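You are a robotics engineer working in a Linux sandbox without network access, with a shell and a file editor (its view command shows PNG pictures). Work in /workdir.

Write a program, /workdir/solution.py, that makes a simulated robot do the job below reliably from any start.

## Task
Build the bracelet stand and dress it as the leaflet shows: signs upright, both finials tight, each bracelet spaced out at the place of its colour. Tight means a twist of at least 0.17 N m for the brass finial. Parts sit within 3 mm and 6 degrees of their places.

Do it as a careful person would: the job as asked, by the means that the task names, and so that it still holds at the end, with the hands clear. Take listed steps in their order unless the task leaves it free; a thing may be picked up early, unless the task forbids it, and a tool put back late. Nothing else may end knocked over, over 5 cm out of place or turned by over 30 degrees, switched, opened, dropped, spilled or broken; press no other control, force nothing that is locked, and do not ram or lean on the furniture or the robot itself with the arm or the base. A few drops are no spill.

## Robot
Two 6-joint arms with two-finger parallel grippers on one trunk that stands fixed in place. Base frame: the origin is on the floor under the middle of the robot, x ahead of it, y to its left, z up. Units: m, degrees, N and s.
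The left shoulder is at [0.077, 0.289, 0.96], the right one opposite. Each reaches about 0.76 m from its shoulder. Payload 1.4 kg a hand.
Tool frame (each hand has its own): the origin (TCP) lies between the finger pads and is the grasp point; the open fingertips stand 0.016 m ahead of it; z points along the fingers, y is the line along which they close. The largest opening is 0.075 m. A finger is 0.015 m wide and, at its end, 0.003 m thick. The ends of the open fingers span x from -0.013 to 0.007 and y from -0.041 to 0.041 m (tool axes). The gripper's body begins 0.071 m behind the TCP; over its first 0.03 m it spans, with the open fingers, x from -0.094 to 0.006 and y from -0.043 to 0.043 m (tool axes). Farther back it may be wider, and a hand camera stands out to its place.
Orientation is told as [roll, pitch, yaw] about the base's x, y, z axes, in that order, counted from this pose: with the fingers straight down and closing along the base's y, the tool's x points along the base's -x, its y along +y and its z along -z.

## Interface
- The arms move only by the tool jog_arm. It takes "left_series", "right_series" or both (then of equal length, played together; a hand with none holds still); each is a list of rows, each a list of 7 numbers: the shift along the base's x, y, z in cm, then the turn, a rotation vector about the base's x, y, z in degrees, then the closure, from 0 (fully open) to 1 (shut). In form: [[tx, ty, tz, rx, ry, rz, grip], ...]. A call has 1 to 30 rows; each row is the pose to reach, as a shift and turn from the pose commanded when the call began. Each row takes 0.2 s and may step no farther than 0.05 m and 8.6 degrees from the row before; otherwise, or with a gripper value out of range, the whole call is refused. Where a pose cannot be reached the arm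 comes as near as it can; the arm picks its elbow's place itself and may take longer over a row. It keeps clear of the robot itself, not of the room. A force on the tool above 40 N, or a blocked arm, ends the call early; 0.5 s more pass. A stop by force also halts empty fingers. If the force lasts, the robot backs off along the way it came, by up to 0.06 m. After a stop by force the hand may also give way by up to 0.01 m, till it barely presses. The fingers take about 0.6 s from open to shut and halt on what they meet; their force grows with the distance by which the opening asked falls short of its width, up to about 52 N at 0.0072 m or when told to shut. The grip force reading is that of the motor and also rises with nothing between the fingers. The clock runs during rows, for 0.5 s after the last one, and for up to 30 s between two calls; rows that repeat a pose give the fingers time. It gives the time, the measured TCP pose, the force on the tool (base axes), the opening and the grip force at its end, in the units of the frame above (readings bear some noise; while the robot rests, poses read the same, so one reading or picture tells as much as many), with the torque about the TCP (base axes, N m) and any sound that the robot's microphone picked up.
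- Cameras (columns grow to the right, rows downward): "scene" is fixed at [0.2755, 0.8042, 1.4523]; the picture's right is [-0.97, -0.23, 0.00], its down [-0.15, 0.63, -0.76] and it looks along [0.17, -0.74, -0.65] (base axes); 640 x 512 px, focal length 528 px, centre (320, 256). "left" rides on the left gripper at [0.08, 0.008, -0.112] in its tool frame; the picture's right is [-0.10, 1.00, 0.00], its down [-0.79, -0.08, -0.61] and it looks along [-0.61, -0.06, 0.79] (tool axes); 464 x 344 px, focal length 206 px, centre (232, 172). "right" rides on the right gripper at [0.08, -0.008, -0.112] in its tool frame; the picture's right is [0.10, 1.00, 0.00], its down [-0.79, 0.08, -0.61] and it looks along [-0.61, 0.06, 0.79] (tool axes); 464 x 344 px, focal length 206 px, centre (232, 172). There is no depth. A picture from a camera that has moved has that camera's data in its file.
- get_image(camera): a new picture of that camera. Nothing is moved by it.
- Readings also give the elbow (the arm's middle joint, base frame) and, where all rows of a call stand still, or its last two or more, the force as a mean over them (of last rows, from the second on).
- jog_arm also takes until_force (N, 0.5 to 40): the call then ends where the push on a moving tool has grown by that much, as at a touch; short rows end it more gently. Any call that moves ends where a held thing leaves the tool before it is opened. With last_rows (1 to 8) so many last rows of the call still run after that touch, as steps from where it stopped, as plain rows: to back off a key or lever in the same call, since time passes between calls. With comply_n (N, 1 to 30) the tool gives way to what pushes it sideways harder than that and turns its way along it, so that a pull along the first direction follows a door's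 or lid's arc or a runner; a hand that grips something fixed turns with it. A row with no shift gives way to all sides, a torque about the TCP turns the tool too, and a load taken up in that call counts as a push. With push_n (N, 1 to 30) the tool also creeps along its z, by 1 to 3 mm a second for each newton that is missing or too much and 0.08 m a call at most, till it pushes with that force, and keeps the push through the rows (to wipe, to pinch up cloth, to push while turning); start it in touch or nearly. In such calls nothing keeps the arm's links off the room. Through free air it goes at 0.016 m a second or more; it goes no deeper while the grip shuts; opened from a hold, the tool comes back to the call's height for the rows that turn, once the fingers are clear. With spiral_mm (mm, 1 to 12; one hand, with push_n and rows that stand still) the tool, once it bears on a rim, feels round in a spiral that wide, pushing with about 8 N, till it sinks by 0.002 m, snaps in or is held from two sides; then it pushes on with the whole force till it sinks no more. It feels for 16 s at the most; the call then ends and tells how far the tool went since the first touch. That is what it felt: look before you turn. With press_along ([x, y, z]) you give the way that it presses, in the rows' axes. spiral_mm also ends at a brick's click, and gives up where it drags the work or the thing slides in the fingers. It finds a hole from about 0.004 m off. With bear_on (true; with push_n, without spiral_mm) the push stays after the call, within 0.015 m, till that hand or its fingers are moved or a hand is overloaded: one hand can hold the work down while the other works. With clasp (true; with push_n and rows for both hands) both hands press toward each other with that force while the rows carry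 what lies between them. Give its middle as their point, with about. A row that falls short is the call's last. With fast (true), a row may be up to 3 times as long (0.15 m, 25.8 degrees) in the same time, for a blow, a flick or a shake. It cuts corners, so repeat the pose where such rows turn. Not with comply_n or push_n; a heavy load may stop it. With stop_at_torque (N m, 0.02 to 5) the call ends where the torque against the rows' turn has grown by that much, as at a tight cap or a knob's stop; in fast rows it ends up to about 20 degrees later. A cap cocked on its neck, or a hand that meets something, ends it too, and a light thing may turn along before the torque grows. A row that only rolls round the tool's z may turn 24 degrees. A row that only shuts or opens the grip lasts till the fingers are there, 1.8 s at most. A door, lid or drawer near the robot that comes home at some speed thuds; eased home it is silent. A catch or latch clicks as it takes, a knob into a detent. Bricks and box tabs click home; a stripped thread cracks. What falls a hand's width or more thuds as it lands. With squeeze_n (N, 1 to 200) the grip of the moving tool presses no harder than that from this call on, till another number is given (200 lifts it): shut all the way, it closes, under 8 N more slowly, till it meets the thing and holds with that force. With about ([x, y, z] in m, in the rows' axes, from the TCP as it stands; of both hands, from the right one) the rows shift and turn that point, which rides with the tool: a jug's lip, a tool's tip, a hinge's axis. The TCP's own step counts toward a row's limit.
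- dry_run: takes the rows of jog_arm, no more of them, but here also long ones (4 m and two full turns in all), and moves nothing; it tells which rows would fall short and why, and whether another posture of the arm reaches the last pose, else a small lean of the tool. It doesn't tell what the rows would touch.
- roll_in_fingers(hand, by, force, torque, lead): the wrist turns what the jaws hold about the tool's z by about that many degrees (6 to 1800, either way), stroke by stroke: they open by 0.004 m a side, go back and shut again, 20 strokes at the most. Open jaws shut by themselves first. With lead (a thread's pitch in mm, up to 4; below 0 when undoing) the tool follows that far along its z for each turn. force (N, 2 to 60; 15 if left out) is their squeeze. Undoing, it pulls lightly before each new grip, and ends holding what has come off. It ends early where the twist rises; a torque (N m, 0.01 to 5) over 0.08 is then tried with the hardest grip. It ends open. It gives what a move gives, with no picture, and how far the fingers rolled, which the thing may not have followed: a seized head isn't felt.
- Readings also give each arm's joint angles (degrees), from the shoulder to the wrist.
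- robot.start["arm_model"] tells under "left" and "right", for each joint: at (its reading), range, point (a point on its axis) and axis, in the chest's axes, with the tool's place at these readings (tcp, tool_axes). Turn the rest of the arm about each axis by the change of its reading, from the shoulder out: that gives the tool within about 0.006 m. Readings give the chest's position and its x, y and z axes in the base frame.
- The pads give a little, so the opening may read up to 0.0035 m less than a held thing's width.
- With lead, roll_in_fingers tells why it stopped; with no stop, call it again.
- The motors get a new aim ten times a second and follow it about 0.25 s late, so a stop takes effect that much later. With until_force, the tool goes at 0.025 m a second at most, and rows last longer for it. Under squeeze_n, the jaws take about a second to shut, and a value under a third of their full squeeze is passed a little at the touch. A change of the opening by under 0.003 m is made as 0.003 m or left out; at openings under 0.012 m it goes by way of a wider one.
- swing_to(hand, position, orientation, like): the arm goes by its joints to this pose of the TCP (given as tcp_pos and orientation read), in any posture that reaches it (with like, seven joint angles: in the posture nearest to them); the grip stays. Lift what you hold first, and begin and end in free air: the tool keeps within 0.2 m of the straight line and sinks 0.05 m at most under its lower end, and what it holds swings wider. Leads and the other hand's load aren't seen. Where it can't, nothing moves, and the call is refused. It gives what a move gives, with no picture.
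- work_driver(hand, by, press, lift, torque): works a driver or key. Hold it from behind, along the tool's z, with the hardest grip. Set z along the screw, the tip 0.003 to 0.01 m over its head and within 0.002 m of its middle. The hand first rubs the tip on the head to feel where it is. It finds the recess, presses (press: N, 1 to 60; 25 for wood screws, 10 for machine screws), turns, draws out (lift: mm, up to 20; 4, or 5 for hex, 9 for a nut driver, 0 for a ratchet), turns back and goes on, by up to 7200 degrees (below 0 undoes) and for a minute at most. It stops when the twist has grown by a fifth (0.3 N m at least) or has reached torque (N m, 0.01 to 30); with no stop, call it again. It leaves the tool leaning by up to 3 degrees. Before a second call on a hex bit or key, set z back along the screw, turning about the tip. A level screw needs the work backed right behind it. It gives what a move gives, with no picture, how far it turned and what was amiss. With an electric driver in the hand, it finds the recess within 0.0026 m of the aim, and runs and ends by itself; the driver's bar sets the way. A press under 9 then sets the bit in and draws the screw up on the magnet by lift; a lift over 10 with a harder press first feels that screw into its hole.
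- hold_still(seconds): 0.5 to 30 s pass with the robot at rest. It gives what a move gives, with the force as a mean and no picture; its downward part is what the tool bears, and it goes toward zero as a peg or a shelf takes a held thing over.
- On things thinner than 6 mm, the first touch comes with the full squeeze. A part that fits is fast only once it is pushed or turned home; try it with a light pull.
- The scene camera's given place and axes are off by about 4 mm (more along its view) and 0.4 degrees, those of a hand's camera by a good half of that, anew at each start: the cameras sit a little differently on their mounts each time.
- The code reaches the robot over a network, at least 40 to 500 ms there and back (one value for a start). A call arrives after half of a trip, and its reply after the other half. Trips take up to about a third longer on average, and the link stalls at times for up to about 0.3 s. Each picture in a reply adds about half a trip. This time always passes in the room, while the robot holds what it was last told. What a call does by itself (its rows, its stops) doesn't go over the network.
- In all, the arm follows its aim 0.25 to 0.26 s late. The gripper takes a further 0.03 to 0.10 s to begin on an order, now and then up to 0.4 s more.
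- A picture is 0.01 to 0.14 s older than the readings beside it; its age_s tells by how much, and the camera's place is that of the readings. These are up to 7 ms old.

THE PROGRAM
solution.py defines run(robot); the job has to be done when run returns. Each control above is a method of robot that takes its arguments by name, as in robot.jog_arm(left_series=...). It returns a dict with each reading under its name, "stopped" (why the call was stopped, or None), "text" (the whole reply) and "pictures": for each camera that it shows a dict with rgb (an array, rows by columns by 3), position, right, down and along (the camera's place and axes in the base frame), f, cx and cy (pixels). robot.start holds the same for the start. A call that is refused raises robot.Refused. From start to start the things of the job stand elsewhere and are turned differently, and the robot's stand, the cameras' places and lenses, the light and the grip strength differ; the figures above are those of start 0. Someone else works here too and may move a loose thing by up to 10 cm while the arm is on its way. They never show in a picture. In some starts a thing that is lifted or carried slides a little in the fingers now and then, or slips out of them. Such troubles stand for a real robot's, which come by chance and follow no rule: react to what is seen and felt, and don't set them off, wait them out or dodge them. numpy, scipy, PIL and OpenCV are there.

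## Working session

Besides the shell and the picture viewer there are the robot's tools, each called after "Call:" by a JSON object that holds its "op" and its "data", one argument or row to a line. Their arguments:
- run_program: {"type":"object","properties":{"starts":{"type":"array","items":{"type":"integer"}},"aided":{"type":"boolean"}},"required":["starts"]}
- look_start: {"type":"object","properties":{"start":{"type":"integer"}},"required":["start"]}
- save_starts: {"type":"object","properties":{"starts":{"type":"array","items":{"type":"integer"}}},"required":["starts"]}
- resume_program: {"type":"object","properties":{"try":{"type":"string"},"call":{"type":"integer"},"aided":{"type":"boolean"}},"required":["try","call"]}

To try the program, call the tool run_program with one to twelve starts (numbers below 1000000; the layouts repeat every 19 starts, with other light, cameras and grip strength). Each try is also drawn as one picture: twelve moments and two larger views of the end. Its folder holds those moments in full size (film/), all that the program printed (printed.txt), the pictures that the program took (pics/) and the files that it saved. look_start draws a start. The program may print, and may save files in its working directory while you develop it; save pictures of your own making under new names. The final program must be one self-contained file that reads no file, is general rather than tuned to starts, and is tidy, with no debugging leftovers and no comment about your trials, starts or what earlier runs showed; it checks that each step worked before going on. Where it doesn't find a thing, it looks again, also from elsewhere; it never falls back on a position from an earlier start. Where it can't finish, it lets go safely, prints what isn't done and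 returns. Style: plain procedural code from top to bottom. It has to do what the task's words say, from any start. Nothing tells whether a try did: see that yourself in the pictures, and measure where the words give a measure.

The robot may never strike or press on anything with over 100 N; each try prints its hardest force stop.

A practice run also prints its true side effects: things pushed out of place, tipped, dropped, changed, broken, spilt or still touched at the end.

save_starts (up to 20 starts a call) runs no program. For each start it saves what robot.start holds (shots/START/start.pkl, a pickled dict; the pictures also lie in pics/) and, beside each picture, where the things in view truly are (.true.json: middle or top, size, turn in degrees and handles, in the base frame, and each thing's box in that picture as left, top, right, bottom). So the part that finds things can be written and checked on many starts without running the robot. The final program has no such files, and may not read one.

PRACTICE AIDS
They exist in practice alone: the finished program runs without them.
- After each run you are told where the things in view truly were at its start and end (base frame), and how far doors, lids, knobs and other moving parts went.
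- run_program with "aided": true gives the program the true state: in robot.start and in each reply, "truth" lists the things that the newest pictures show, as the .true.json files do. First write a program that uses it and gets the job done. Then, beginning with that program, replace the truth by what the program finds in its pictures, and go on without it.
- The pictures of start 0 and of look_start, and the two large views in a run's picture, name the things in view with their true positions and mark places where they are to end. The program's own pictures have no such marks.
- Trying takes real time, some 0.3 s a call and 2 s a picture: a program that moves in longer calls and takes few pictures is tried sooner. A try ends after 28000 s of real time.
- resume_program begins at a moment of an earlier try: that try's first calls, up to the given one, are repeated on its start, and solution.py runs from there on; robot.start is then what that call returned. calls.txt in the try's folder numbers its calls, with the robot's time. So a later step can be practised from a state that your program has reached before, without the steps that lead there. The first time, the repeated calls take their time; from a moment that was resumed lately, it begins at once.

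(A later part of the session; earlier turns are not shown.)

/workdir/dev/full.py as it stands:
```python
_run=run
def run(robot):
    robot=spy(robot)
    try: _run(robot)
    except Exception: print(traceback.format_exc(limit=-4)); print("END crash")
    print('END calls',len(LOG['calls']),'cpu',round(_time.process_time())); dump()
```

```bash
cd /workdir/dev; cat build.sh; ./build.sh; cp /workdir/solution.py /tmp/final1.py; ./build.sh full.py; wc /tmp/final1.py; sed -n 1,400p /tmp/final1.py
```

```text
#!/bin/bash
# usage: build.sh [dev main file] [state pickle]  -> solution.py
cd /workdir
if [ -n "$1" ]; then
  echo "import os,sys; PRE=('numpy' in sys.modules,os.environ.get('OPENBLAS_NUM_THREADS'),os.environ.get('OMP_NUM_THREADS')); os.environ['OPENBLAS_NUM_THREADS']=os.environ['OMP_NUM_THREADS']='1'" > solution.py
  cat dev/src/p*.py dev/hooks.py dev/$1 >> solution.py
else cat dev/src/p*.py | grep -v '^ *dbg(' > solution.py; fi
python -m py_compile solution.py && wc -l solution.py
2730 solution.py
2878 solution.py
  2730  18998 142764 /tmp/final1.py
import numpy as np
import cv2
from scipy.optimize import least_squares, linear_sum_assignment
from scipy.sparse.csgraph import dijkstra
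from scipy.spatial.transform import Rotation
# ---------------------------------------------------------------- poses

def rot(turn):
    """Rotation matrix (or matrices) of a rotation vector in degrees."""
    return Rotation.from_rotvec(np.asarray(turn, float), degrees=True).as_matrix()


def turn_of(R):
    return Rotation.from_matrix(R[..., :3, :3]).as_rotvec(degrees=True)


def pose(R=np.eye(3), p=(0, 0, 0)):
    R, p = np.asarray(R, float), np.asarray(p, float)
    T = np.zeros(np.broadcast_shapes(R.shape[:-2], p.shape[:-1]) + (4, 4))
    T[..., :3, :3], T[..., :3, 3], T[..., 3, 3] = R, p, 1
    return T


def shift(x=0.0, y=0.0, z=0.0):
    return pose(p=(x, y, z))


def spin(x=0.0, y=0.0, z=0.0):
    return pose(rot((x, y, z)))


def turns(axis, step):
    """Poses that go once round an axis in steps of that many degrees."""
    return pose(rot(np.arange(0, 360, step)[:, None] * np.eye(3)[axis]))


def nudge(step):
    """The pose of a shift (mm) and a turn (degrees) given as six numbers."""
    return pose(rot(step[..., 3:]), step[..., :3] / 1000)


def inv(T):
    R = np.swapaxes(T[..., :3, :3], -1, -2)
    return pose(R, -np.einsum("...ij,...j->...i", R, T[..., :3, 3]))


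def put(T, points):
    """Points (n, 3) carried by a pose, or by each of many poses."""
    return np.asarray(points, float) @ np.swapaxes(T[..., :3, :3], -1, -2) + T[..., None, :3, 3]


def moved(T, step):
    return pose(T[..., :3, :3], T[..., :3, 3] + step)


def turned(T, turn, about):
    R = rot(turn)
    return pose(R @ T[:3, :3], about + R @ (T[:3, 3] - about))


def blend(A, B, parts):
    """Poses at the given fractions of the straight way from A to B."""
    parts = np.asarray(parts, float)[:, None]
    return pose(rot(parts * turn_of(B @ inv(A))) @ A[:3, :3], A[:3, 3] + parts * (B[:3, 3] - A[:3, 3]))


def gap(A, B):
    """Distance and angle between two poses."""
    return (np.linalg.norm(A[..., :3, 3] - B[..., :3, 3], axis=-1),
            np.linalg.norm(turn_of(A @ inv(B)), axis=-1))


def yaw_of(T):
    return np.degrees(np.arctan2(T[1, 0], T[0, 0]))


def wrap(angle, period=360.0):
    return (angle + period / 2) % period - period / 2


def unit(v):
    return v / np.maximum(np.linalg.norm(v, axis=-1, keepdims=True), 1e-12)


def downward(heading=0.0, tilt=0.0, lean=0.0):
    """Tool with the fingers down, tilted toward its heading and leant about its own x."""
    return spin(z=heading) @ spin(y=180 - tilt) @ spin(x=lean)


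# ---------------------------------------------------------------- kinematics

SIDE = {"left": 1.0, "right": -1.0}
OTHER = {"left": "right", "right": "left"}
JOINT_RANGE = np.array([[-148, 173], [-88, 118], [2, 175], [-88, 88], [2, 178], [-118, 118]], float)
# The elbow keeps this far from the end of its range, since a straight arm can't be aimed.
LEAST_BEND = np.array([0, 0, 24, 0, 0, 0])
UPPER_ARM, FOREARM, FOREARM_BEND, WRIST = 0.264, 0.2522, 13.76, 0.074
HAND = np.array([0.044, 0.0, 0.1663])
FULL_OPEN = 0.075
CAMERA_MOUNT = {"left": pose(rot([-28.46, -31.36, 91.73]), [0.0795, 0.0079, -0.1127]),
                "right": pose(rot([-30.57, -27.70, 81.06]), [0.0795, -0.0081, -0.1118])}


def shoulder(hand):
    return np.array([0.06, 0.3 * SIDE[hand], 0.96])


def about_axis(axis, angle):
    c, s = np.cos(np.radians(angle)), np.sin(np.radians(angle))
    i, j = (axis + 1) % 3, (axis + 2) % 3
    R = np.zeros(np.shape(angle) + (3, 3))
    R[..., axis, axis], R[..., i, i], R[..., j, j], R[..., i, j], R[..., j, i] = 1, c, c, -s, s
    return R


def chain(hand, q):
    """Elbow, wrist pitch joint, wrist frame and tool pose for joint angles (..., 6)."""
    s, q = SIDE[hand], np.moveaxis(np.asarray(q, float), -1, 0)
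    R = about_axis(2, -s * q[0])
    elbow = shoulder(hand) + 0.02 * R[..., 0] + UPPER_ARM * (R @ about_axis(1, q[1]))[..., 2]
    knuckle = elbow + FOREARM * (R @ about_axis(1, q[1] + q[2] - FOREARM_BEND))[..., 2]
    R = R @ about_axis(1, q[1] + q[2] + q[3])
    wrist = pose(R, knuckle + WRIST * R[..., 2])
    R = R @ about_axis(0, -s * (q[4] - 90)) @ about_axis(2, -s * q[5])
    return elbow, knuckle, wrist, pose(R, wrist[..., :3, 3] + R @ HAND)


def forward(hand, q):
    return chain(hand, q)[3]


def inverse(hand, T):
    """Joint angles (elbow up) for tool poses; NaN where the arm is too short."""
    s = SIDE[hand]
    w = np.moveaxis(T[..., :3, 3] - T[..., :3, :3] @ HAND - shoulder(hand), -1, 0)
    heading = np.degrees(np.arctan2(w[1], w[0]))
    A = about_axis(2, -heading) @ T[..., :3, :3]
    pitch = np.arctan2(A[..., 0, 2], A[..., 2, 2]) % (2 * np.pi)
    swing = np.degrees(np.arcsin(np.clip(-A[..., 1, 2], -1, 1)))
    roll = np.degrees(np.arctan2(A[..., 1, 0], A[..., 1, 1]))
    r, z = np.hypot(w[0], w[1]) - 0.02 - WRIST * np.sin(pitch), w[2] - WRIST * np.cos(pitch)
    c = (r * r + z * z - UPPER_ARM ** 2 - FOREARM ** 2) / (2 * UPPER_ARM * FOREARM)
    bend = np.where(np.abs(c) <= 1, np.arccos(np.clip(c, -1, 1)), np.nan)
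    lean = np.degrees(np.arctan2(r, z) - np.arctan2(FOREARM * np.sin(bend), UPPER_ARM + FOREARM * np.cos(bend)))
    elbow = np.degrees(bend) + FOREARM_BEND
    return np.stack([-s * heading, lean, elbow, np.degrees(pitch) - lean - elbow, 90 - s * swing, -s * roll], -1)


def jacobian(hand, q):
    """Tool shift (m) and turn (rad) for each radian of each joint."""
    T = forward(hand, np.vstack([q, q + 0.01 * np.eye(6)]))
    return np.vstack([(T[1:, :3, 3] - T[0, :3, 3]).T, np.radians(turn_of(T[1:] @ inv(T[0]))).T]) / np.radians(0.01)


def weight_torque(hand, q):
    """Torque (N m) with which each joint holds the arm up."""
    steps = np.asarray(q)[..., None, :] + np.vstack([np.zeros(6), 0.01 * np.eye(6)])
    elbow, knuckle, wrist, tool = chain(hand, steps)
    body = put(tool, [[-0.044, 0, -0.11]])[..., 0, 2]
    height = 1.22 * elbow[..., 2] + 0.72 * knuckle[..., 2] + 0.64 * wrist[..., 2, 3] + 0.6 * body
    return 9.81 * (height[..., 1:] - height[..., :1]) / np.radians(0.01)


# ---------------------------------------------------------------- shapes of the things (sizes in mm)

TABLE_Z = 0.74
# Materials: mean and spread of log red/green, log blue/green and log brightness, each relative to the table top.
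MATERIALS = {
    "table": (0.01, -0.01, -0.15, 0.02, 0.035, 0.35),
    "walnut": (0.35, -0.21, -0.95, 0.045, 0.05, 0.35),
    "oak": (0.25, -0.35, -0.7, 0.06, 0.08, 0.4),
    "brass": (0.27, -0.68, -0.9, 0.08, 0.22, 0.4),
    "velvet": (-0.03, 0.16, -1.05, 0.03, 0.045, 0.4),
    "grey": (0.02, 0.05, -0.9, 0.03, 0.04, 0.4),
    "pale": (0.0, 0.02, -0.3, 0.03, 0.04, 0.35),
    "paper": (-0.01, 0.1, 0.0, 0.03, 0.05, 0.3),
    "black": (0.08, 0.0, -2.1, 0.11, 0.1, 0.5),
    "red": (1.0, 0.0, -1.2, 0.25, 0.08, 0.35),
    "laced": (0.14, -0.22, -0.6, 0.07, 0.1, 0.45),
}
# On a bar, any colour but that of its velvet speaks for a bracelet.
MATERIAL = {name: k for k, name in enumerate([*MATERIALS, "not velvet"])}
AXES = np.eye(3)


def spaced(half, step):
    n = int(np.ceil(2 * half / step))
    return (np.arange(n) + 0.5) * 2 * half / n - half


def block(size, centre, material, step=6):
    """A box as edge samples (point, direction, two face normals, outline only), skin samples, solid and opaque cores."""
    half, centre = np.array(size) / 2, np.array(centre, float)
    edges, skin = [], []
    for k in range(3):
        i, j = (k + 1) % 3, (k + 2) % 3
        for a in (-1, 1):
            for b in (-1, 1):
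                corner = centre + a * half[i] * AXES[i] + b * half[j] * AXES[j]
                edges += [np.r_[corner + t * AXES[k], AXES[k], a * AXES[i], b * AXES[j], 0] for t in spaced(half[k], step)]
            skin += [np.r_[centre + a * half[k] * AXES[k] + u * AXES[i] + v * AXES[j], a * AXES[k], MATERIAL[material]]
                     for u in spaced(half[i], step) for v in spaced(half[j], step)]
    return {"edges": edges, "skin": skin, "solids": [(pose(p=centre), half, -1)], "cores": [(pose(p=centre), half)]}


def drum(radius, length, centre, axis, material, cap=None, wall=None, step=6):
    """The same for a cylinder along one axis, or for a tube with that wall."""
    centre, along = np.array(centre, float), AXES[axis]
    ray = lambda a: np.cos(a) * AXES[(axis + 1) % 3] + np.sin(a) * AXES[(axis + 2) % 3]
    edges, skin = [], []
    for a in np.arange(32) * np.pi / 16:
        edges += [np.r_[centre + radius * ray(a) + t * along, along, ray(a - np.pi / 32), ray(a + np.pi / 32), 1]
                  for t in spaced(length / 2, 1.5 * step)]
    for r, out, paint in [(radius, 1, material)] + ([(radius - wall, -1, cap)] if wall else []):
        for a in spaced(np.pi, min(step / r, 0.4)):
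            edges += [np.r_[centre + r * ray(a) + end * length / 2 * along, ray(a + np.pi / 2), end * along, out * ray(a), 0]
                      for end in (-1, 1)]
            skin += [np.r_[centre + r * ray(a) + t * along, out * ray(a), MATERIAL[paint]] for t in spaced(length / 2, step)]
    frame = lambda a, r: pose(np.array([ray(a), ray(a + np.pi / 2), along]).T, centre + r * ray(a))
    if wall:
        solid = (frame(0, 0), np.array([wall, wall, length]) / 2, radius - wall / 2)
        cores = [(frame(a, solid[2]), np.array([wall - 1, radius / 2, length]) / 2) for a in np.arange(12) * np.pi / 6]
    else:
        skin += [np.r_[centre + r * ray(a) + end * length / 2 * along, end * along, MATERIAL[cap or material]]
                 for end in (-1, 1) for r in spaced(radius / 2, step) + radius / 2 for a in spaced(np.pi, step / r)]
        solid = (frame(0, 0), np.array([radius, radius, length / 2]), 0)
        cores = [(frame(a, 0), solid[1] * [0.69, 0.69, 1]) for a in (0, np.pi / 4)]
    return {"edges": edges, "skin": skin, "solids": [solid], "cores": cores}


def mouth(size, centre, up, material, step=4):
    """The rim of a rectangular hole in a level face, and what is seen in it."""
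    half, centre, normal = np.array(size) / 2, np.array(centre, float), up * AXES[2]
    edges = [np.r_[centre + a * half[1 - k] * AXES[1 - k] + t * AXES[k], AXES[k], normal, normal, 0]
             for k in (0, 1) for a in (-1, 1) for t in spaced(half[k], step)]
    skin = [np.r_[centre + [u, v, 0], normal, MATERIAL[material]]
            for u in spaced(half[0], step) for v in spaced(half[1], step)] if material else []
    return {"edges": edges, "skin": skin, "solids": [], "cores": [], "holes": [(pose(p=centre), np.r_[half, 1], -1)]}


def patch(piece):
    """Only the colour of a piece."""
    return {**piece, "edges": [], "solids": [], "cores": []}


def distance_to(solids, points):
    """Signed distance from points to the nearest solid: a box, or a cylinder or tube with that middle radius."""
    frames, halves, middles = solids
    local = put(inv(frames), points)
    across = np.abs(np.hypot(local[..., :1], local[..., 1:2]) - middles[:, None, None]) * [1, 0]
    over = np.abs(np.where(middles[:, None, None] < 0, local, np.concatenate([across, local[..., 2:]], -1))) - halves[:, None]
    return (np.linalg.norm(np.maximum(over, 0), axis=-1) + np.minimum(over.max(-1), 0)).min(0)


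def stacked(rows):
    """Rows of a pose and sizes in mm as one array for each column, in m."""
    frames, *sizes = map(np.array, zip(*rows))
    return pose(frames[:, :3, :3], frames[:, :3, 3] / 1000), *[size / 1000 for size in sizes]


def shape(*pieces):
    """Join pieces; skin that lies in a hole or against another piece is dropped."""
    order, skin = np.random.default_rng(0).permutation, []
    for piece in pieces:
        others = [solid for other in pieces if other is not piece for solid in other["solids"] + other.get("holes", [])]
        own = np.reshape(piece["skin"], (-1, 7))
        skin += list(own[distance_to(stacked(others), own[:, :3] / 1000) > 0.0001] if others else own)
    edges, skin = order([row for piece in pieces for row in piece["edges"]]), order(skin)
    edges[:, :3] /= 1000
    skin[:, :3] /= 1000
    frames, cores = stacked([core for piece in pieces for core in piece["cores"]])
    return {"edges": edges, "skin": skin, "frames": frames, "cores": cores - 0.0003,
            "solids": stacked([solid for piece in pieces for solid in piece["solids"]]),
            "radius": np.linalg.norm(edges[:, :3], axis=1).max(), "middle": pose(p=(edges[:, :3].min(0) + edges[:, :3].max(0)) / 2)}


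def finger_shape():
    """The outline of the open fingers as their camera sees it."""
    corners = np.array([[-41.6, 2, -23.3], [-26.2, 0.5, -8.1], [-9.7, 0.6, 14.9], [4.8, 0, 15], [4.8, 2.9, 15.4],
                        [4.8, 7.8, -11.6], [4.8, 15.1, -29.1], [4.8, 21.2, -43.8]]) + [0, 500 * FULL_OPEN, 0]
    edges = [np.r_[((a + b) / 2 + t * unit(b - a)) / 1000, unit(b - a), [0.6, 0, -0.8] * 2, 0]
             for line in (corners, corners * [1, -1, 1]) for a, b in zip(line, line[1:])
             for t in spaced(np.linalg.norm(b - a) / 2, 3)]
    return {"edges": np.array(edges), "frames": np.zeros((0, 4, 4)), "cores": np.zeros((0, 3))}


def post_shape(shaft):
    return shape(block((20, 20, shaft), (0, 0, shaft / 2), "oak"), block((14, 14, TENON), (0, 0, shaft + TENON / 2), "oak"),
                 drum(2.4, STUD, (0, 0, shaft + TENON + STUD / 2), 2, "brass", step=4))


def sign_shape(material):
    return shape(block((4, 54, 54), (0, 0, 0), material, 5))


TENON, STUD, HUB = 44, 12, 46
SHAFT = {"short post": 71, "tall post": 156}
SOCKET_X = {"short post": -30, "tall post": 66}
SLOT_X, SLOT_Y = -86, {"cream sign": 64, "black sign": 0, "red sign": -64}
POCKET_X = (-72, -24, 24, 72)
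SHAPES = {
    "base": shape(block((208, 204, 28), (0, 0, -14), "walnut", 8),
                  *[mouth((21, 21), (x, 0, 0), 1, "black") for x in SOCKET_X.values()],
                  *[mouth((5.2, 55.4), (SLOT_X, y, 0), 1, "black", 7) for y in SLOT_Y.values()]),
    "stand": shape(block((208, 204, 28), (0, 0, -14), "walnut", 50), block((6, 184, 34), (SLOT_X, 0, 17), "pale", 50),
                   *[block((66, 250, SHAFT[post] + 36), (x, 0, SHAFT[post] / 2 + 18), "velvet", 50) for post, x in SOCKET_X.items()]),
    "slab": shape(block((206, 206, 28), (0, 0, -14), "walnut", 8)),
    "bar": shape(block((36, HUB, HUB), (0, 0, 0), "oak"), *[mouth((15, 15), (0, 0, 23 * up), up, None) for up in (-1, 1)],
                 *[drum(22, 107, (71.5 * end, 0, 0), 0, "velvet", "brass", step=8) for end in (-1, 1)]),
    "short post": post_shape(SHAFT["short post"]),
    "tall post": post_shape(SHAFT["tall post"]),
    "collar": shape(*[block((40, 9, 9), (0, 15.5 * end, 0), "brass", 4) for end in (-1, 1)],
                    *[block((9, 40, 9), (15.5 * end, 0, 0), "brass", 4) for end in (-1, 1)]),
    "finial": shape(drum(12, 14.5, (0, 0, -3.75), 2, "brass", step=4), drum(8, 5, (0, 0, 6), 2, "brass", step=4),
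                    mouth((5, 5), (0, 0, -11), -1, "black", 2)),
    "cream sign": sign_shape("pale"),
    "black sign": sign_shape("black"),
    "red sign": sign_shape("red"),
    "bracelet": shape(drum(31.7, 19.5, (0, 0, 0), 0, "laced", "black", wall=2.4)),
    "hung bracelet": shape(drum(31.7, 19.5, (0, 0, 0), 0, "not velvet", "black", wall=2.4)),
    "tray": shape(block((210, 72, 16), (0, 0, 0), "grey", 8), *[mouth((26, 54), (x, 0, 8), 1, "grey", 8) for x in POCKET_X]),
    "rack": shape(block((104, 72, 22), (0, 0, 0), "pale")),
    "holder": shape(block((44, 94, 30), (0, 0, 0), "pale")),
    "leaflet": shape(block((3, 420, 310), (0, 0, 155), "paper", 50), patch(block((3.4, 420, 10), (0, 0, 6), "paper", 8)),
                     patch(block((3, 420, 20), (0, 0, -15), "table", 10)),
                     {**block((200, 430, 315), (103, 0, 157), "paper", 200), "edges": [], "skin": []}),
    "trunk": shape(block((370, 910, 36), (-20, 0, 839), "black", 50), block((90, 90, 900), (-100, 0, 1200), "black", 90)),
    "guard": shape(block((370, 910, 57), (-20, 0, 828.5), "black", 400)),
    "low clutter": shape(block((900, 1600, 75), (600, 0, 37), "table", 400)),
    "high clutter": shape(block((900, 1600, 75), (600, 0, 37), "table", 400), block((700, 1600, 215), (720, 0, 107), "table", 400),
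                          block((300, 1600, 270), (870, 0, 135), "table", 400)),
    "fingers": finger_shape(),
}
# The ways in which each kind lies on the table, and the turn after which it looks the same.
POST_RESTS = {"upright": (shift(z=0.006), 90), "standing": (shift(), 90), "lying": (shift(z=0.01) @ spin(y=90), 360)}
SIGN_RESTS = {"upright": (shift(z=0.033), 180), "lying": (shift(z=0.002) @ spin(y=90), 360)}
RESTS = {
    "base": {"upright": (shift(z=0.028), 360)},
    "slab": {"upright": (shift(z=0.028), 90)},
    "bar": {"upright": (shift(z=0.023), 180), "lying": (shift(z=0.023) @ spin(x=90), 180)},
    "short post": POST_RESTS, "tall post": POST_RESTS,
    "collar": {"upright": (shift(z=0.0045), 90), "on edge": (shift(z=0.02) @ spin(y=90), 180)},
    "finial": {"upright": (shift(z=0.011), 1), "lying": (shift(z=0.012) @ spin(y=90), 360),
               "upturned": (shift(z=0.011) @ spin(y=180), 1)},
    "cream sign": SIGN_RESTS, "black sign": SIGN_RESTS, "red sign": SIGN_RESTS,
    "bracelet": {"upright": (shift(z=0.035), 180), "lying": (shift(z=0.01) @ spin(y=90), 1)},
    "tray": {"upright": (shift(z=0.008), 180)},
    "leaflet": {"upright": (spin(y=31), 90)},
}


# ---------------------------------------------------------------- pictures

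def colour_tables():
    """For each colour bin: how much likelier each material is than the background, and which dye it shows."""
    bins = np.stack(np.meshgrid(*[low + (np.arange(n) + 0.5) * step for low, step, n in COLOUR_BINS], indexing="ij"), -1)
    bins, model = bins.reshape(-1, 1, 3), np.array(list(MATERIALS.values()))
    spread = np.sqrt(model[:, 3:] ** 2 + (np.array([0.015, 0.02, 0]) * (0.7 - np.minimum(bins[..., 2:], 0))) ** 2)
    likely = np.exp(-0.5 * (((bins - model[:, :3]) / spread) ** 2).sum(-1)) / spread.prod(-1) + 1
    verdicts = np.clip(np.log(2 * likely / (likely.mean(1) + likely[:, 0])[:, None]) / 1.5, -1, 1)
    paper, laced = verdicts[:, MATERIAL["paper"]], verdicts[:, MATERIAL["laced"]]
    plain = verdicts[:, [MATERIAL[name] for name in ("walnut", "oak", "velvet")]].max(1)
    tints, rays = bins[:, 0, :2] - LACE, np.array(list(HUES.values())) - LACE
    dyes = (unit(tints) @ unit(rays).T > 0.95) & ((np.linalg.norm(tints, axis=1) > 0.3) & (plain < 0.3))[:, None]
    laced[:] = np.max([2 * dyes.any(1) - 1, laced, 0.5 * paper], 0)
    unlike = np.maximum(np.linalg.norm(bins[:, 0, :2] - MATERIALS["velvet"][:2], axis=1) / 0.07 - 1.8, bins[:, 0, 2] / 0.25 + 1.8)
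    return np.c_[verdicts, np.clip(unlike, -1, 1)].astype(np.float32), dyes


LACE = (0.12, -0.17)
HUES = {"teal": (-1.0, 0.08), "blue": (-0.4, 0.6), "purple": (0.43, 0.55), "red": (0.85, -0.02),
        "orange": (0.75, -0.52), "yellow": (0.22, -1.1), "green": (-0.6, -0.6)}
COLOUR_BINS = [(-1.0, 0.025, 104), (-1.5, 0.03, 84), (-3.0, 0.25, 14)]
COLOUR_TABLE, DYE_TABLE = colour_tables()


def project(picture, X):
    return X[..., :2] / np.maximum(X[..., 2:], 1e-3) * picture["f"] + picture["centre"]


def in_sight(picture, X, pixels):
    """Whether points fall on a part of the picture that the gripper leaves free, and their places in it."""
    rows, columns = picture["free"].shape
    u = np.clip(pixels[..., 0] + 0.5, 0, columns - 1).astype(np.int32)
    v = np.clip(pixels[..., 1] + 0.5, 0, rows - 1).astype(np.int32)
    place = v * columns + u
    return picture["free"].ravel()[place] & (X[..., 2] > 0.02), place


def gripper_pieces(width):
    """Corners of convex pieces (tool frame) that cover the fingers and the gripper's body."""
    tip = np.array([[5, 0, 15], [-10, 0, 15], [5, 3, 15], [5, 8, -12], [-26, 0, -8], [5, 0, -30]]) / 1000
    root = np.array([[5, 8, -12], [5, 24, -50], [5, 0, -60], [5, 14, -70], [-26, 0, -8], [-48, 0, -29], [-92, 0, -48]]) / 1000
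    body = np.array([[x, y, z] for x, z in ((7, -64), (7, -95), (-94, -50), (-94, -95)) for y in (-44, 44)]) / 1000
    return [(piece + [0, width / 2, 0]) * [1, side, 1] for piece in (tip, root) for side in (-1, 1)] + [body]


def develop(shot, hand, mount, width, way):
    """A picture made ready for fitting: colour bins, edge directions and the part that the gripper leaves free."""
```

```bash
sed -n 400,900p /tmp/final1.py
```

```text
    """A picture made ready for fitting: colour bins, edge directions and the part that the gripper leaves free."""
    seen_from = pose(Rotation.from_matrix(np.array([shot["right"], shot["down"], shot["along"]]).T).as_matrix(), shot["position"])
    smooth = cv2.GaussianBlur(shot["rgb"].astype(np.float32), (0, 0), 0.6)
    picture = {"hand": hand, "q": inverse(hand, seen_from @ inv(CAMERA_MOUNT[hand])), "way": way, "width": width,
               "smooth": np.round(smooth).astype(np.uint8), "f": shot["f"], "centre": np.array([shot["cx"], shot["cy"]]) - 0.5}
    free = np.zeros(smooth.shape[:2], np.uint8)
    free[3:-3, 3:-3] = 1
    for piece in gripper_pieces(width):
        outline = cv2.convexHull(np.round(project(picture, put(inv(mount), piece))).astype(np.int32))
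        cv2.fillPoly(free, [outline], 0)
        cv2.polylines(free, [outline], True, 0, 5)
    picture["free"] = free > 0
    shade = np.log(smooth + 12)
    du, dv = cv2.Sobel(shade, cv2.CV_32F, 1, 0) / 8, cv2.Sobel(shade, cv2.CV_32F, 0, 1) / 8
    uu, vv, uv = [cv2.GaussianBlur(product.sum(-1), (0, 0), 1.3) for product in (du * du, dv * dv, du * dv)]
    picture["grain"] = np.float16(np.stack([uu - vv, 2 * uv], -1) / (uu + vv + 0.004)[..., None]).reshape(-1, 2)
    return picture


def tints_of(picture, places=slice(None)):
    """Log red/green, log blue/green and log brightness of pixels."""
    shade = np.log(picture["smooth"].reshape(-1, 3)[places] + np.float32(12))
    return shade @ np.float32([[1, 0, 1 / 3], [-1, -1, 1 / 3], [0, 1, 1 / 3]])


def table_pixels(picture, eye):
    """Tints of the pixels that look at the stretch of table in front of the robot."""
    x, y = np.meshgrid(np.arange(0.3, 0.72, 0.01), np.arange(-0.5, 0.6, 0.01))
    X = put(inv(eye), np.stack([x.ravel(), y.ravel(), np.full(x.size, TABLE_Z)], -1))
    seen, place = in_sight(picture, X, project(picture, X))
    return tints_of(picture, place[seen])


def balance(picture, eye, cast):
    """Refer the colours to those of the table top, and bin them."""
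    tints = table_pixels(picture, eye)
    tints = tints[np.abs(tints[:, :2] - cast[:2]).max(1) < 0.06]
    level = np.percentile(tints[:, 2], 75) if len(tints) > 150 else cast[2]
    tints = (tints_of(picture) - np.float32([cast[0], cast[1], level])).T
    index = [np.clip((tint - low) / step, 0, n - 1).astype(int) for tint, (low, step, n) in zip(tints, COLOUR_BINS)]
    picture["bins"] = np.ravel_multi_index(index, [n for _, _, n in COLOUR_BINS]).astype(np.int32)


# ---------------------------------------------------------------- fitting shapes to pictures

def first_hit(eye, ways, frames, halves):
    """How far along each way from the eye it meets each box, in lengths of that way."""
    back = inv(frames)
    start, ways = put(back, [eye]), ways @ np.swapaxes(back[:, :3, :3], 1, 2) + 1e-12
    a, b = (-halves[:, None] - start) / ways, (halves[:, None] - start) / ways
    enter, leave = np.minimum(a, b).max(-1), np.maximum(a, b).min(-1)
    return np.where((enter < leave) & (enter > 0), enter, np.inf)


def view_of(picture, eye, covers=()):
    """A picture with its camera's pose, and the depth at which known things (kind, pose) cover it."""
    view = {"picture": picture, "eye": eye, "depth": np.full(picture["free"].size, 9, np.float16)}
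    for kind, T in covers:
        cover(view, kind, T)
    return view


def cover(view, kind, T):
    picture = view["picture"]
    depth = view["depth"].reshape(picture["free"].shape)
    for frame, half in zip(inv(view["eye"]) @ T @ SHAPES[kind]["frames"], SHAPES[kind]["cores"] + 0.001):
        corners = put(frame, CORNERS * half)
        pixels = np.clip(project(picture, corners), 0, depth.shape[::-1])
        (u0, v0), (u1, v1) = pixels.min(0).astype(int), np.ceil(pixels.max(0)).astype(int)
        if corners[:, 2].max() > 0 and u1 > u0 and v1 > v0:
            flat = (np.stack(np.meshgrid(np.arange(u0, u1, 2), np.arange(v0, v1, 2)), -1) + 0.5 - picture["centre"]) / picture["f"]
            hits = first_hit(np.zeros(3), np.insert(flat.reshape(-1, 2), 2, 1, 1), frame[None], half[None]).reshape(flat.shape[:2])
            depth[v0:v1, u0:u1] = np.minimum(depth[v0:v1, u0:u1], hits.repeat(2, 0).repeat(2, 1)[:v1 - v0, :u1 - u0])


def edges_in_view(view, T, edges):
    """Pixels and normals of edge samples at poses T in the camera, and which are outlines or creases in sight."""
    picture = view["picture"]
    X, turn = put(T, edges[:, :3]), np.swapaxes(T[..., :3, :3], -1, -2)
    eye = inv(T)[..., None, :3, 3]
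    sight = unit(edges[:, :3] - eye)
    a, b = (sight * edges[:, 6:9]).sum(-1), (sight * edges[:, 9:12]).sum(-1)
    pixels, along = project(picture, X), edges[:, 3:6] @ turn
    normal = unit((along[..., :2] * X[..., 2:] - X[..., :2] * along[..., 2:])[..., ::-1] * [1, -1])
    seen, place = in_sight(picture, X, pixels)
    seen &= view["depth"][place] > X[..., 2] - 0.004
    outline = seen & np.where(edges[:, 12] > 0, a * b < 0, (np.minimum(a, b) < -0.1) & ((a * b < 0) | (a == b)))
    crease = seen & ~outline & (edges[:, 12] == 0) & (np.maximum(a, b) < 0)
    return pixels, normal, place, outline, crease


def likeness(kind, poses, views, samples=120):
    """How well a shape at each pose fits the colours and edges of the views (-1 to 1), and how much of it is seen."""
    skin, edges = SHAPES[kind]["skin"][:samples], SHAPES[kind]["edges"][:2 * samples]
    sums = np.zeros((4, len(poses)))
    for view in views:
        picture, cameras = view["picture"], inv(view["eye"]) @ poses
        ahead = np.nonzero(cameras[:, 2, 3] > 0.3 * np.linalg.norm(cameras[:, :3, 3], axis=1))[0]
        for some in np.array_split(ahead, len(ahead) // 1000 + 1):
            T = cameras[some]
            X = put(T, skin[:, :3])
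            seen, place = in_sight(picture, X, project(picture, X))
            facing = -(unit(X) * (skin[:, 3:6] @ np.swapaxes(T[:, :3, :3], 1, 2))).sum(-1)
            near = 1 / np.maximum(np.linalg.norm(T[:, :3, 3], axis=1), 0.3) ** 2
            weight = seen * np.maximum(facing, 0) * (view["depth"][place] > X[..., 2] - 0.004)
            sums[0, some] += near * (weight * COLOUR_TABLE[picture["bins"][place], skin[:, 6].astype(int)]).sum(1)
            sums[1, some] += near * weight.sum(1)
            _, normal, place, outline, _ = edges_in_view(view, T, edges)
            grain = picture["grain"][place]
            agree = grain[..., 0] * (normal[..., 0] ** 2 - normal[..., 1] ** 2) + grain[..., 1] * 2 * normal.prod(-1)
            sums[2, some] += near * (outline * agree).sum(1)
            sums[3, some] += near * outline.sum(1)
    doubt = 0.25 * len(skin)
    return sums[0] / (sums[1] + doubt), sums[2] / (sums[3] + doubt)


def trace(view, kind, T, reach):
    """Look across each visible edge sample for the nearest clear edge in the picture."""
    picture, form = view["picture"], SHAPES[kind]
    edges = form["edges"]
    pixels, normal, _, outline, crease = edges_in_view(view, inv(view["eye"]) @ T, edges)
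    seen = np.nonzero(outline | crease & (reach < 4))[0]
    eye = (inv(T) @ view["eye"])[:3, 3]
    seen = seen[(first_hit(eye, edges[seen, :3] - eye, form["frames"], form["cores"]) > 0.995).all(0)]
    if not len(seen):
        return None
    pixels, normal, steps = pixels[seen], normal[seen], np.arange(-reach - 1, reach + 1.01, 0.5)
    profile = np.float32(0)
    for aside in (-1.2, 0, 1.2):
        where = (pixels[:, None] + normal[:, None] * steps[:, None] + aside * normal[:, None, ::-1] * [1, -1]).astype(np.float32)
        profile = profile + cv2.remap(picture["smooth"], where[..., 0], where[..., 1], cv2.INTER_LINEAR, borderMode=cv2.BORDER_REPLICATE) / 3
    slope = np.linalg.norm(profile[:, 2:] - profile[:, :-2], axis=-1)
    before, peak, after, steps = slope[:, :-2], slope[:, 1:-1], slope[:, 2:], steps[2:-2]
    strength = peak / (profile[:, 2:-2].mean(-1) + 25) * ((peak >= before) & (peak >= after))
    best = (np.sqrt(strength) * np.exp(-0.5 * (steps / (0.8 * reach)) ** 2)).argmax(1)
    a, b, c, strength = [array[np.arange(len(best)), best] for array in (before, peak, after, strength)]
    offset = steps[best] + 0.5 * np.clip(0.5 * (a - c) / (a - 2 * b + c - 1e-6), -0.5, 0.5)
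    return {"points": edges[seen, :3], "pixels": pixels + normal * offset[:, None], "normal": normal, "which": seen,
            "weight": np.clip((strength - 0.04) / 0.2, 0, 1) * np.where(outline[seen], 1, 0.4), "outline": outline[seen]}


def refine(kind, start, views, spread, reach=4, axes=None, guess=None):
    """Fit a shape's pose to the edges in the views. The pose may leave the start by the spread (3 mm, 3 degrees)
    in the given axes. Gives the pose, the share of outline found, its number of samples and the fit's information."""
    axes = pose(p=start[:3, 3]) if axes is None else axes
    stiffness = np.diag((np.array(spread, float) * np.repeat([0.001, np.pi / 180], 3)) ** -2.0)
    T, reaches = start if guess is None else guess, [reach * 0.62 ** k for k in range(8) if reach * 0.62 ** k > 2.2] + [2, 2]
    for reach in reaches:
        traces = [(view, trace(view, kind, T, reach)) for view in views]
        traces = [(view, found) for view, found in traces if found]
        if not traces:
            return start, 0.0, 0, np.zeros((6, 6))
        scale = max(0.35 * reach - 0.1, 0.6)
        for _ in range(3):
            information, pull, misses = np.zeros((6, 6)), np.zeros(6), []
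            for view, found in traces:
                camera = inv(view["eye"]) @ axes
                local = put(inv(axes) @ T, found["points"])
                X, normal = put(camera, local), found["normal"]
                miss = ((found["pixels"] - project(view["picture"], X)) * normal).sum(1)
                slope = np.c_[normal, -(normal * X[:, :2]).sum(1) / X[:, 2]] * view["picture"]["f"] / X[:, 2:] @ camera[:3, :3]
                J = np.c_[slope, np.cross(local, slope)]
                weight = found["weight"] / (1 + (miss / scale) ** 2) ** 2 / (2 * scale) ** 2
                information += J.T @ (J * weight[:, None])
                pull += J.T @ (weight * miss)
                misses.append(((np.abs(miss) < 1) & (found["weight"] > 0.1))[found["outline"]])
            off = inv(axes) @ T @ inv(start) @ axes
            step = np.linalg.solve(information + stiffness, pull - stiffness @ np.r_[off[:3, 3], np.radians(turn_of(off))])
            T = axes @ pose(rot(np.degrees(step[3:])), step[:3]) @ inv(axes) @ T
    hits = np.concatenate(misses)
    return T, hits.sum() / (len(hits) + 3), len(hits), information


# ---------------------------------------------------------------- finding things on the table

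CELL = 0.004
SHARES_ROOM = [{"bracelet", "tray"}, {"short post", "tall post", "holder"}, {"cream sign", "black sign", "red sign", "rack"}]
TABLE = np.array([[0.1, -0.8], [1.0, 0.8]])


def on_table(points, margin):
    return ((points[..., :2] >= TABLE[0] + margin) & (points[..., :2] <= TABLE[1] - margin)).all(-1)


def chart(views, low, high):
    """A grid over part of the table, for which the views' verdicts on each material are gathered height by height."""
    return {"views": views, "low": np.array(low), "size": np.ceil((np.array(high) - low) / CELL).astype(int), "layers": {}}


def layer(grid, level):
    if level not in grid["layers"]:
        x, y = np.meshgrid(*[grid["low"][k] + CELL * np.arange(grid["size"][k]) for k in (0, 1)], indexing="ij")
        points = np.stack([x.ravel(), y.ravel(), np.full(x.size, TABLE_Z + 2 * CELL * level)], -1)
        total, weights = np.zeros((x.size, len(MATERIAL)), np.float32), np.full(x.size, 1, np.float32)
        for view in grid["views"]:
            X = put(inv(view["eye"]), points)
            seen, place = in_sight(view["picture"], X, project(view["picture"], X))
            seen = np.nonzero(seen & (view["depth"][place] > X[:, 2] - 0.01))[0]
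            weight = (np.maximum((X[seen] ** 2).sum(1), 0.09) ** -1.5).astype(np.float32) / 3
            total[seen] += weight[:, None] * COLOUR_TABLE[view["picture"]["bins"][place[seen]]]
            weights[seen] += weight
        grid["layers"][level] = (total / weights[:, None]).T.reshape(-1, *x.shape).copy()
    return grid["layers"][level]


def yaws_for(kind, rest):
    period = RESTS[kind][rest][1]
    return spaced(period / 2, np.clip(0.35 / SHAPES[kind]["radius"], 5, 15))


def hunches(kind, rest, grid, count):
    """The poses on the grid, lying in one way, whose colours fit best."""
    resting, skin = RESTS[kind][rest][0], SHAPES[kind]["skin"]
    best, best_yaw = np.full(grid["size"], -1.0), np.zeros(grid["size"])
    for yaw in yaws_for(kind, rest):
        T = spin(z=yaw) @ resting
        shown = skin[skin[:, 3:6] @ T[:3, :3].T @ [-0.5, 0, 0.85] > 0.2][:48]
        score = np.zeros(grid["size"], np.float32)
        for (x, y, z), material in zip(put(T, shown[:, :3]) / CELL, shown[:, 6].astype(int)):
            score += np.roll(layer(grid, round(z / 2))[material], (-round(x), -round(y)), (0, 1)) / len(shown)
        best_yaw[score > best], best = yaw, np.maximum(best, score)
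    cells = np.argwhere((best >= cv2.dilate(best, np.ones((3, 3)))) & (best > -0.3))
    cells = cells[np.argsort(-best[tuple(cells.T)])]
    cells = cells[on_table(grid["low"] + CELL * cells, 0.0)][:count]
    places = np.c_[grid["low"] + CELL * cells, np.full(len(cells), TABLE_Z)]
    return pose(rot(best_yaw[tuple(cells.T)][:, None] * AXES[2]), places) @ resting


def scatter(T, spread, count, axes=None):
    """Poses strewn about a pose by the spread (3 mm, 3 degrees) in the given axes; the first is the pose itself."""
    steps = np.random.default_rng(1).normal(size=(count, 6)) * spread * (np.arange(count) > 0)[:, None]
    axes = pose(p=T[:3, 3]) if axes is None else axes
    return axes @ nudge(steps) @ inv(axes) @ T


def best_views(views, T, count=5):
    """The views that show a place from nearest and with least in the way."""
    merits = []
    for view in views:
        X = put(inv(view["eye"]), T[:3, 3] + CORNERS * 0.02)
        seen, place = in_sight(view["picture"], X, project(view["picture"], X))
        merits.append((seen & (view["depth"][place] > X[:, 2] - 0.03)).mean() / np.linalg.norm(X[0]) ** 2)
    return [views[k] for k in np.argsort(merits)[::-1][:count] if merits[k] > 0]


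def settle_on(kind, T, views, spread):
    """Search about a pose, then fit the edges. Gives the pose and its merit."""
    for part in (1, 0.4):
        poses = scatter(T, part * np.array(spread), 120)
        T = poses[np.argmax(sum(likeness(kind, poses, views, 60)))]
    T, found, _, _ = refine(kind, T, views, np.maximum(spread, 0.3), 3)
    colour, edge = likeness(kind, T[None], views, 200)
    return T, float(found + colour[0] + 2 * edge[0]) / 4


def closeness(kind, T, views):
    """How closely clear edges and the right colours lie where a thing at this pose would show them (up to 1).
    Edges that run across the picture count as much as those that run up it."""
    marks, counts = np.zeros(2), np.ones(2)
    for view in views:
        if found := trace(view, kind, T, 2):
            miss = ((found["pixels"] - project(view["picture"], put(inv(view["eye"]) @ T, found["points"]))) * found["normal"]).sum(1)
            shares = found["outline"][:, None] * found["normal"] ** 2
            marks, counts = marks + (np.sqrt(found["weight"]) * np.exp(-(miss / 0.7) ** 2)) @ shares, counts + shares.sum(0)
    return float(0.75 * (marks / counts).mean() + 0.25 * likeness(kind, T[None], views, 200)[0][0])


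def track(kind, start, views, spread, axes=None, trust=0.08):
    """Fit a thing that is seen from near by: where it should be, unless a pose about there fits clearly better."""
    poses = scatter(start, spread, 400, axes)
    guesses = [start, start, *poses[np.argsort(-sum(likeness(kind, poses, views, 60)))[:3]]]
    fits = [refine(kind, start, views, spread, reach, axes, guess)[0] for guess, reach in zip(guesses, (3, 8, 5, 5, 5))]
    merits = np.array([closeness(kind, T, views) for T in fits])
    best = np.argmax(merits + [trust, 0, 0, 0, 0])
    return fits[best], merits[best]


def carrier_of(thing):
    """The base for a part that is fitted, the tray for a bracelet that stands in one, else None."""
    if thing["state"] == "placed":
        return "base"
    trays = [name for name in STOCK["tray"][1] if name in THINGS and thing["kind"] == "bracelet" and thing["rest"] == "upright"]
    return next((name for name in trays if (np.abs(inv(THINGS[name]["pose"]) @ thing["pose"])[:2, 3] < [0.1, 0.03]).all()), None)


def riders(name):
    """The parts that go along when a thing is moved."""
    return [other for other, thing in THINGS.items() if carrier_of(thing) == name]


def is_vacant(kind, poses, hollow=()):
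    """Whether a thing could be at each pose, given those that are known; it may reach into those named as hollow."""
    mates = [other for group in SHARES_ROOM if kind in group for other in group - {kind}]
    skip = [name for name, thing in THINGS.items() if thing["kind"] in mates or thing["state"] in ("held", "guessed")] + riders(kind)
    others = [thing for name, thing in THINGS.items() if name not in skip]
    apart = np.linalg.norm(poses[..., None, :3, 3] - [other["pose"][:3, 3] for other in others], axis=-1)
    least = [0.1 if kind == other["kind"] == "tray" else min(0.02, SHAPES[kind]["radius"]) for other in others]
    return (thing_room(kind, poses, ["table", *skip, *hollow]) > -0.005) & (apart > least).all(-1)


def try_poses(kind, rest, poses, scores, views, tries):
    """Fit the most promising of these poses. Gives (merit, rest, pose) for each."""
    radius, found, taken = SHAPES[kind]["radius"], [], []
    slack, turn = max(4, 40 * radius), np.clip(0.25 / radius, 2.5, 10)
    spread = [slack, slack, 2 if rest == "upright" and kind not in ("tray", "base", "finial", "collar") else 0, 0, 0, turn]
    poses = poses[np.argsort(-scores)[:200]]
    for T in poses[is_vacant(kind, poses)]:
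        if len(taken) < tries and all(gap(T, other)[0] > 0.0045 * slack for other in taken):
            taken.append(T)
            T, merit = settle_on(kind, T, best_views(views, T), spread)
            found.append((merit, rest, T))
    return found


def set_down(thing):
    """Put a thing at the height at which it rests; a bracelet stands higher in a tray than on the table."""
    T, height = thing["pose"], RESTS[thing["kind"]][thing["rest"]][0][2, 3]
    if (thing["kind"], thing["rest"]) == ("bracelet", "upright"):
        height = 0.038 if carrier_of(thing) else 0.0325
    thing["pose"] = moved(T, (TABLE_Z + height - T[2, 3]) * AXES[2])


def find(kind, views, rests, tries=6):
    """Likely poses of a kind of thing anywhere on the table."""
    grid, found = chart(views, TABLE[0] - 0.05, TABLE[1]), []
    for rest in rests:
        poses = hunches(kind, rest, grid, 200)
        found += try_poses(kind, rest, poses, sum(likeness(kind, poses, views, 60)), views, tries)
    return found


def floor_at(places):
    """The height of what a thing would lie on at each place."""
    heights = np.full(len(places), TABLE_Z)
    for thing in THINGS.values():
        if thing["kind"] in ("base", "tray", "rack", "holder") and thing["state"] != "guessed":
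            half = SHAPES[thing["kind"]]["solids"][1][0]
            over = (np.abs(put(inv(thing["pose"]), places)[:, :2]) < half[:2]).all(1)
            heights[over] = (thing["pose"] @ SHAPES[thing["kind"]]["middle"])[2, 3] + half[2]
    return heights


def search(kind, views, rests, centre, reach):
    """The same near one place, also on top of other things, by trying every pose there."""
    steps, found = spaced(reach, max(0.005, 0.06 * SHAPES[kind]["radius"])), []
    places = np.array([[centre[0] + x, centre[1] + y, TABLE_Z] for x in steps for y in steps if np.hypot(x, y) <= reach])
    places = np.unique(np.vstack([places, np.c_[places[:, :2], floor_at(places)]]), axis=0)
    near = best_views(views, pose(p=centre), 4)
    for rest in rests:
        resting = RESTS[kind][rest][0]
        resting = moved(resting, (resting @ SHAPES[kind]["middle"])[:3, 3] * [-1, -1, 0])
        poses = np.vstack([moved(spin(z=yaw) @ resting, places) for yaw in yaws_for(kind, rest)])
        found += try_poses(kind, rest, poses, sum(likeness(kind, poses, near, 30)), views, 3)
    return found


def middle_of(kind, T):
    return (T @ SHAPES[kind]["middle"])[..., :3, 3]


def fit_freely(kind, T, views):
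    """Search widely about a pose, for a thing that leans on another. Gives the pose and its merit."""
    turn = np.clip(0.9 / SHAPES[kind]["radius"], 7, 28)
    for part in (1, 1, 0.6, 0.35):
        poses = scatter(T, part * np.array([9, 9, 7, turn, turn, turn]), 500, pose(spin(z=100 * part)[:3, :3], middle_of(kind, T)))
        T = poses[np.argmax(sum(likeness(kind, poses, views, 60)))]
    return settle_on(kind, T, views, [2, 2, 2, turn / 5, turn / 5, turn / 5])


def print_up(T, views):
    """A sign's pose, turned in its plane so that its print lies in the upper half."""
    y, z = np.meshgrid(spaced(0.023, 0.001), spaced(0.023, 0.001))
    points, toward = np.c_[np.zeros(y.size), y.ravel(), z.ravel()], np.zeros(3)
    for view in views:
        X = put(inv(view["eye"]) @ T, points)
        seen, place = in_sight(view["picture"], X, project(view["picture"], X))
        shade = tints_of(view["picture"], place)[:, 2].reshape(y.shape)
        detail = np.abs(shade - cv2.GaussianBlur(shade, (0, 0), 2.5)).ravel()
        toward += (detail - detail.mean()) @ points * (seen & (view["depth"][place] > X[:, 2] - 0.004)).mean() ** 4
    return T @ max(turns(0, 90), key=lambda turn: turn[:3, 2] @ toward)


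def hues_of(T, views):
    """For a bracelet, the share of its outside that shows each colour; white is the lack of any."""
    skin, dyes = SHAPES["bracelet"]["skin"], [np.zeros((20, len(HUES)))]
    skin = skin[skin[:, 6] == MATERIAL["laced"]]
    for view in best_views(views, T, 8):
        camera = inv(view["eye"]) @ T
        X = put(camera, skin[:, :3])
        seen, place = in_sight(view["picture"], X, project(view["picture"], X))
        seen &= (view["depth"][place] > X[:, 2] - 0.006) & ((unit(X) * (skin[:, 3:6] @ camera[:3, :3].T)).sum(1) < -0.2)
        dyes.append(DYE_TABLE[view["picture"]["bins"][place[seen]]])
    shares = np.sqrt(np.vstack(dyes).mean(0))
    return dict(zip([*HUES, "white"], [*shares, 0.45 - shares.max()]))


def find_table(grid):
    """Note the stretch that the table top covers."""
    bare = cv2.morphologyEx((layer(grid, 0)[MATERIAL["table"]] > 0.15).astype(np.uint8), cv2.MORPH_OPEN, np.ones((3, 3)))
    x, y = [grid["low"][k] + CELL * np.arange(grid["size"][k]) for k in (0, 1)]
    near = x[np.argmax(bare[:, np.abs(y) < 0.55].mean(1) > 0.12)]
    across = y[bare[(x > near) & (x < near + 0.4)].mean(0) > 0.3]
    TABLE[:] = [[near, across.min(initial=-0.5)], [near + 0.65, across.max(initial=0.5)]]


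def odd_spots(views):
    """Places on the table where something lies that isn't known, the oddest first."""
    grid = chart(views, TABLE[0] + 0.008, TABLE[1] - 0.02)
    odd = cv2.GaussianBlur(np.maximum(0.2 - layer(grid, 0)[MATERIAL["table"]], 0), (0, 0), 4)
    cells, spots = np.argwhere(odd > -1)[np.argsort(-odd.ravel())[:np.count_nonzero(odd > 0.1)]], []
    places = np.c_[grid["low"] + CELL * cells, np.full(len(cells), TABLE_Z + 0.02)]
    places = places[room_round(places[:, None], 0.0, ["table", "unknown"]) > 0.01] if len(cells) else places
    while len(places):
        spots.append(places[0])
        places = places[np.linalg.norm(places - places[0], axis=1) > 0.05]
    return spots


# ---------------------------------------------------------------- where the hands truly are

# An arm's errors (degrees and mm), row by row: joint zeros, its mount's shift and turn, its camera's shift and turn,
# and the joints' backlash, flex and play. Each has a usual value and a spread.
ERROR_MEAN = np.array([[0, 0.37, 0.29, -0.3, 0, 0], [0, 0, 0, 0, -0.97, 0], [0, 0, 0, 0, 0, 0],
                       [-0.12, -0.02, 0, -0.01, -0.05, -0.05], [0, -0.04, -0.05, -0.18, 0, 0], [0, 0, 0, -0.14, -0.19, 0]])
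ERROR_SPREAD = np.array([[0.6, 0.6, 0.6, 2.5, 2, 3], [8, 5, 2.5, 0.3, 0.35, 0], [0.4, 0.4, 0.4, 0.3, 0.3, 0.3],
                         [0.07] * 6, [0, 0.03, 0.03, 0.2, 0.2, 0], [0, 0, 0, 0.15, 0.15, 0]])
ARMS = {hand: {"errors": ERROR_MEAN, "mount": CAMERA_MOUNT[hand]} for hand in SIDE}


def joint_error(hand, q, way, errors):
    zeros, _, _, backlash, flex, play = errors
    torque = weight_torque(hand, q)
    return zeros + backlash * way + flex * torque + play * np.tanh(10 * torque)


def mount_error(hand, errors):
    return pose(p=shoulder(hand)) @ nudge(errors[1]) @ pose(p=-shoulder(hand))


def true_tool(hand, q, way=0.0, errors=None):
    """The pose of the tool at these joint readings, after the joints last moved this way."""
    errors = ARMS[hand]["errors"] if errors is None else errors
    return mount_error(hand, errors) @ forward(hand, q + joint_error(hand, q, way, errors))


def joints_for(hand, T, way=0.0):
    """The joint readings at which the tool truly has this pose; NaN where there are none."""
    errors = ARMS[hand]["errors"]
    q = inverse(hand, inv(mount_error(hand, errors)) @ T)
    return q - joint_error(hand, q - errors[0], way, errors)


def camera_on(hand, errors=None):
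    errors = ARMS[hand]["errors"] if errors is None else errors
    return nudge(errors[2]) @ ARMS[hand]["mount"]


def eye_of(picture, errors=None):
    return true_tool(picture["hand"], picture["q"], picture["way"], errors) @ camera_on(picture["hand"], errors)


def fit_mount(hand, pictures):
    """Find the camera's place on the gripper from pictures of the open fingers."""
    views = [view_of({**picture, "free": np.ones_like(picture["free"])}, CAMERA_MOUNT[hand]) for picture in pictures]
    fingers = refine("fingers", np.eye(4), views, [2.5, 2.5, 2.5, 0.02, 0.02, 0.02], 10)[0]
    ARMS[hand]["mount"] = inv(fingers) @ CAMERA_MOUNT[hand]


def fit_cast(hand, pictures):
    """Find the colour that this camera gives to the table top."""
    tints = np.vstack([table_pixels(picture, eye_of(picture)) for picture in pictures])
    ARMS[hand]["cast"] = np.median(tints[tints[:, 2] > np.percentile(tints[:, 2], 45)], 0)
    for picture in pictures:
        balance(picture, eye_of(picture), ARMS[hand]["cast"])


def rough_errors(hand, pictures):
    """Search for the joint zeros at which all pictures show the base in one place. Gives that pose, or None."""
    ARMS[hand]["errors"] = ERROR_MEAN
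    fit_cast(hand, pictures)
    views = [view_of(picture, eye_of(picture)) for picture in pictures]
    poses = hunches("slab", "upright", chart(views, (0.1, -0.5), (0.85, 0.55)), 20)
    if not len(poses):
        return None
    start = poses[np.argmax(sum(likeness("slab", poses, views)))]
    random, mean, spread = np.random.default_rng(2), np.zeros(12), np.eye(12)
    for _ in range(9):
        z = random.multivariate_normal(mean, spread, 250)
        errors = np.repeat(ERROR_MEAN[:, None], len(z), 1)
        errors[0] += z[:, :6] * ERROR_SPREAD[0]
        errors[1, :, :3] += z[:, 6:9] * ERROR_SPREAD[1, :3]
        poses = start @ nudge(np.c_[25 * z[:, 9:11], np.zeros((len(z), 3)), 5 * z[:, 11]])
        score = sum(sum(likeness("slab", view["eye"] @ inv(eye_of(view["picture"], errors)) @ poses, [view], 80)) for view in views)
        best = np.argsort(0.03 * (z[:, :9] ** 2).sum(1) - score)[:30]
        mean, spread = z[best].mean(0), 0.75 * np.cov(z[best].T) + 0.25 * spread
    ARMS[hand]["errors"] = errors[:, best].mean(1)
    return poses[best[0]]


def sighting(picture, kind, T, reach):
    """The base's pose in the camera by one picture alone, or None if that isn't clear."""
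```

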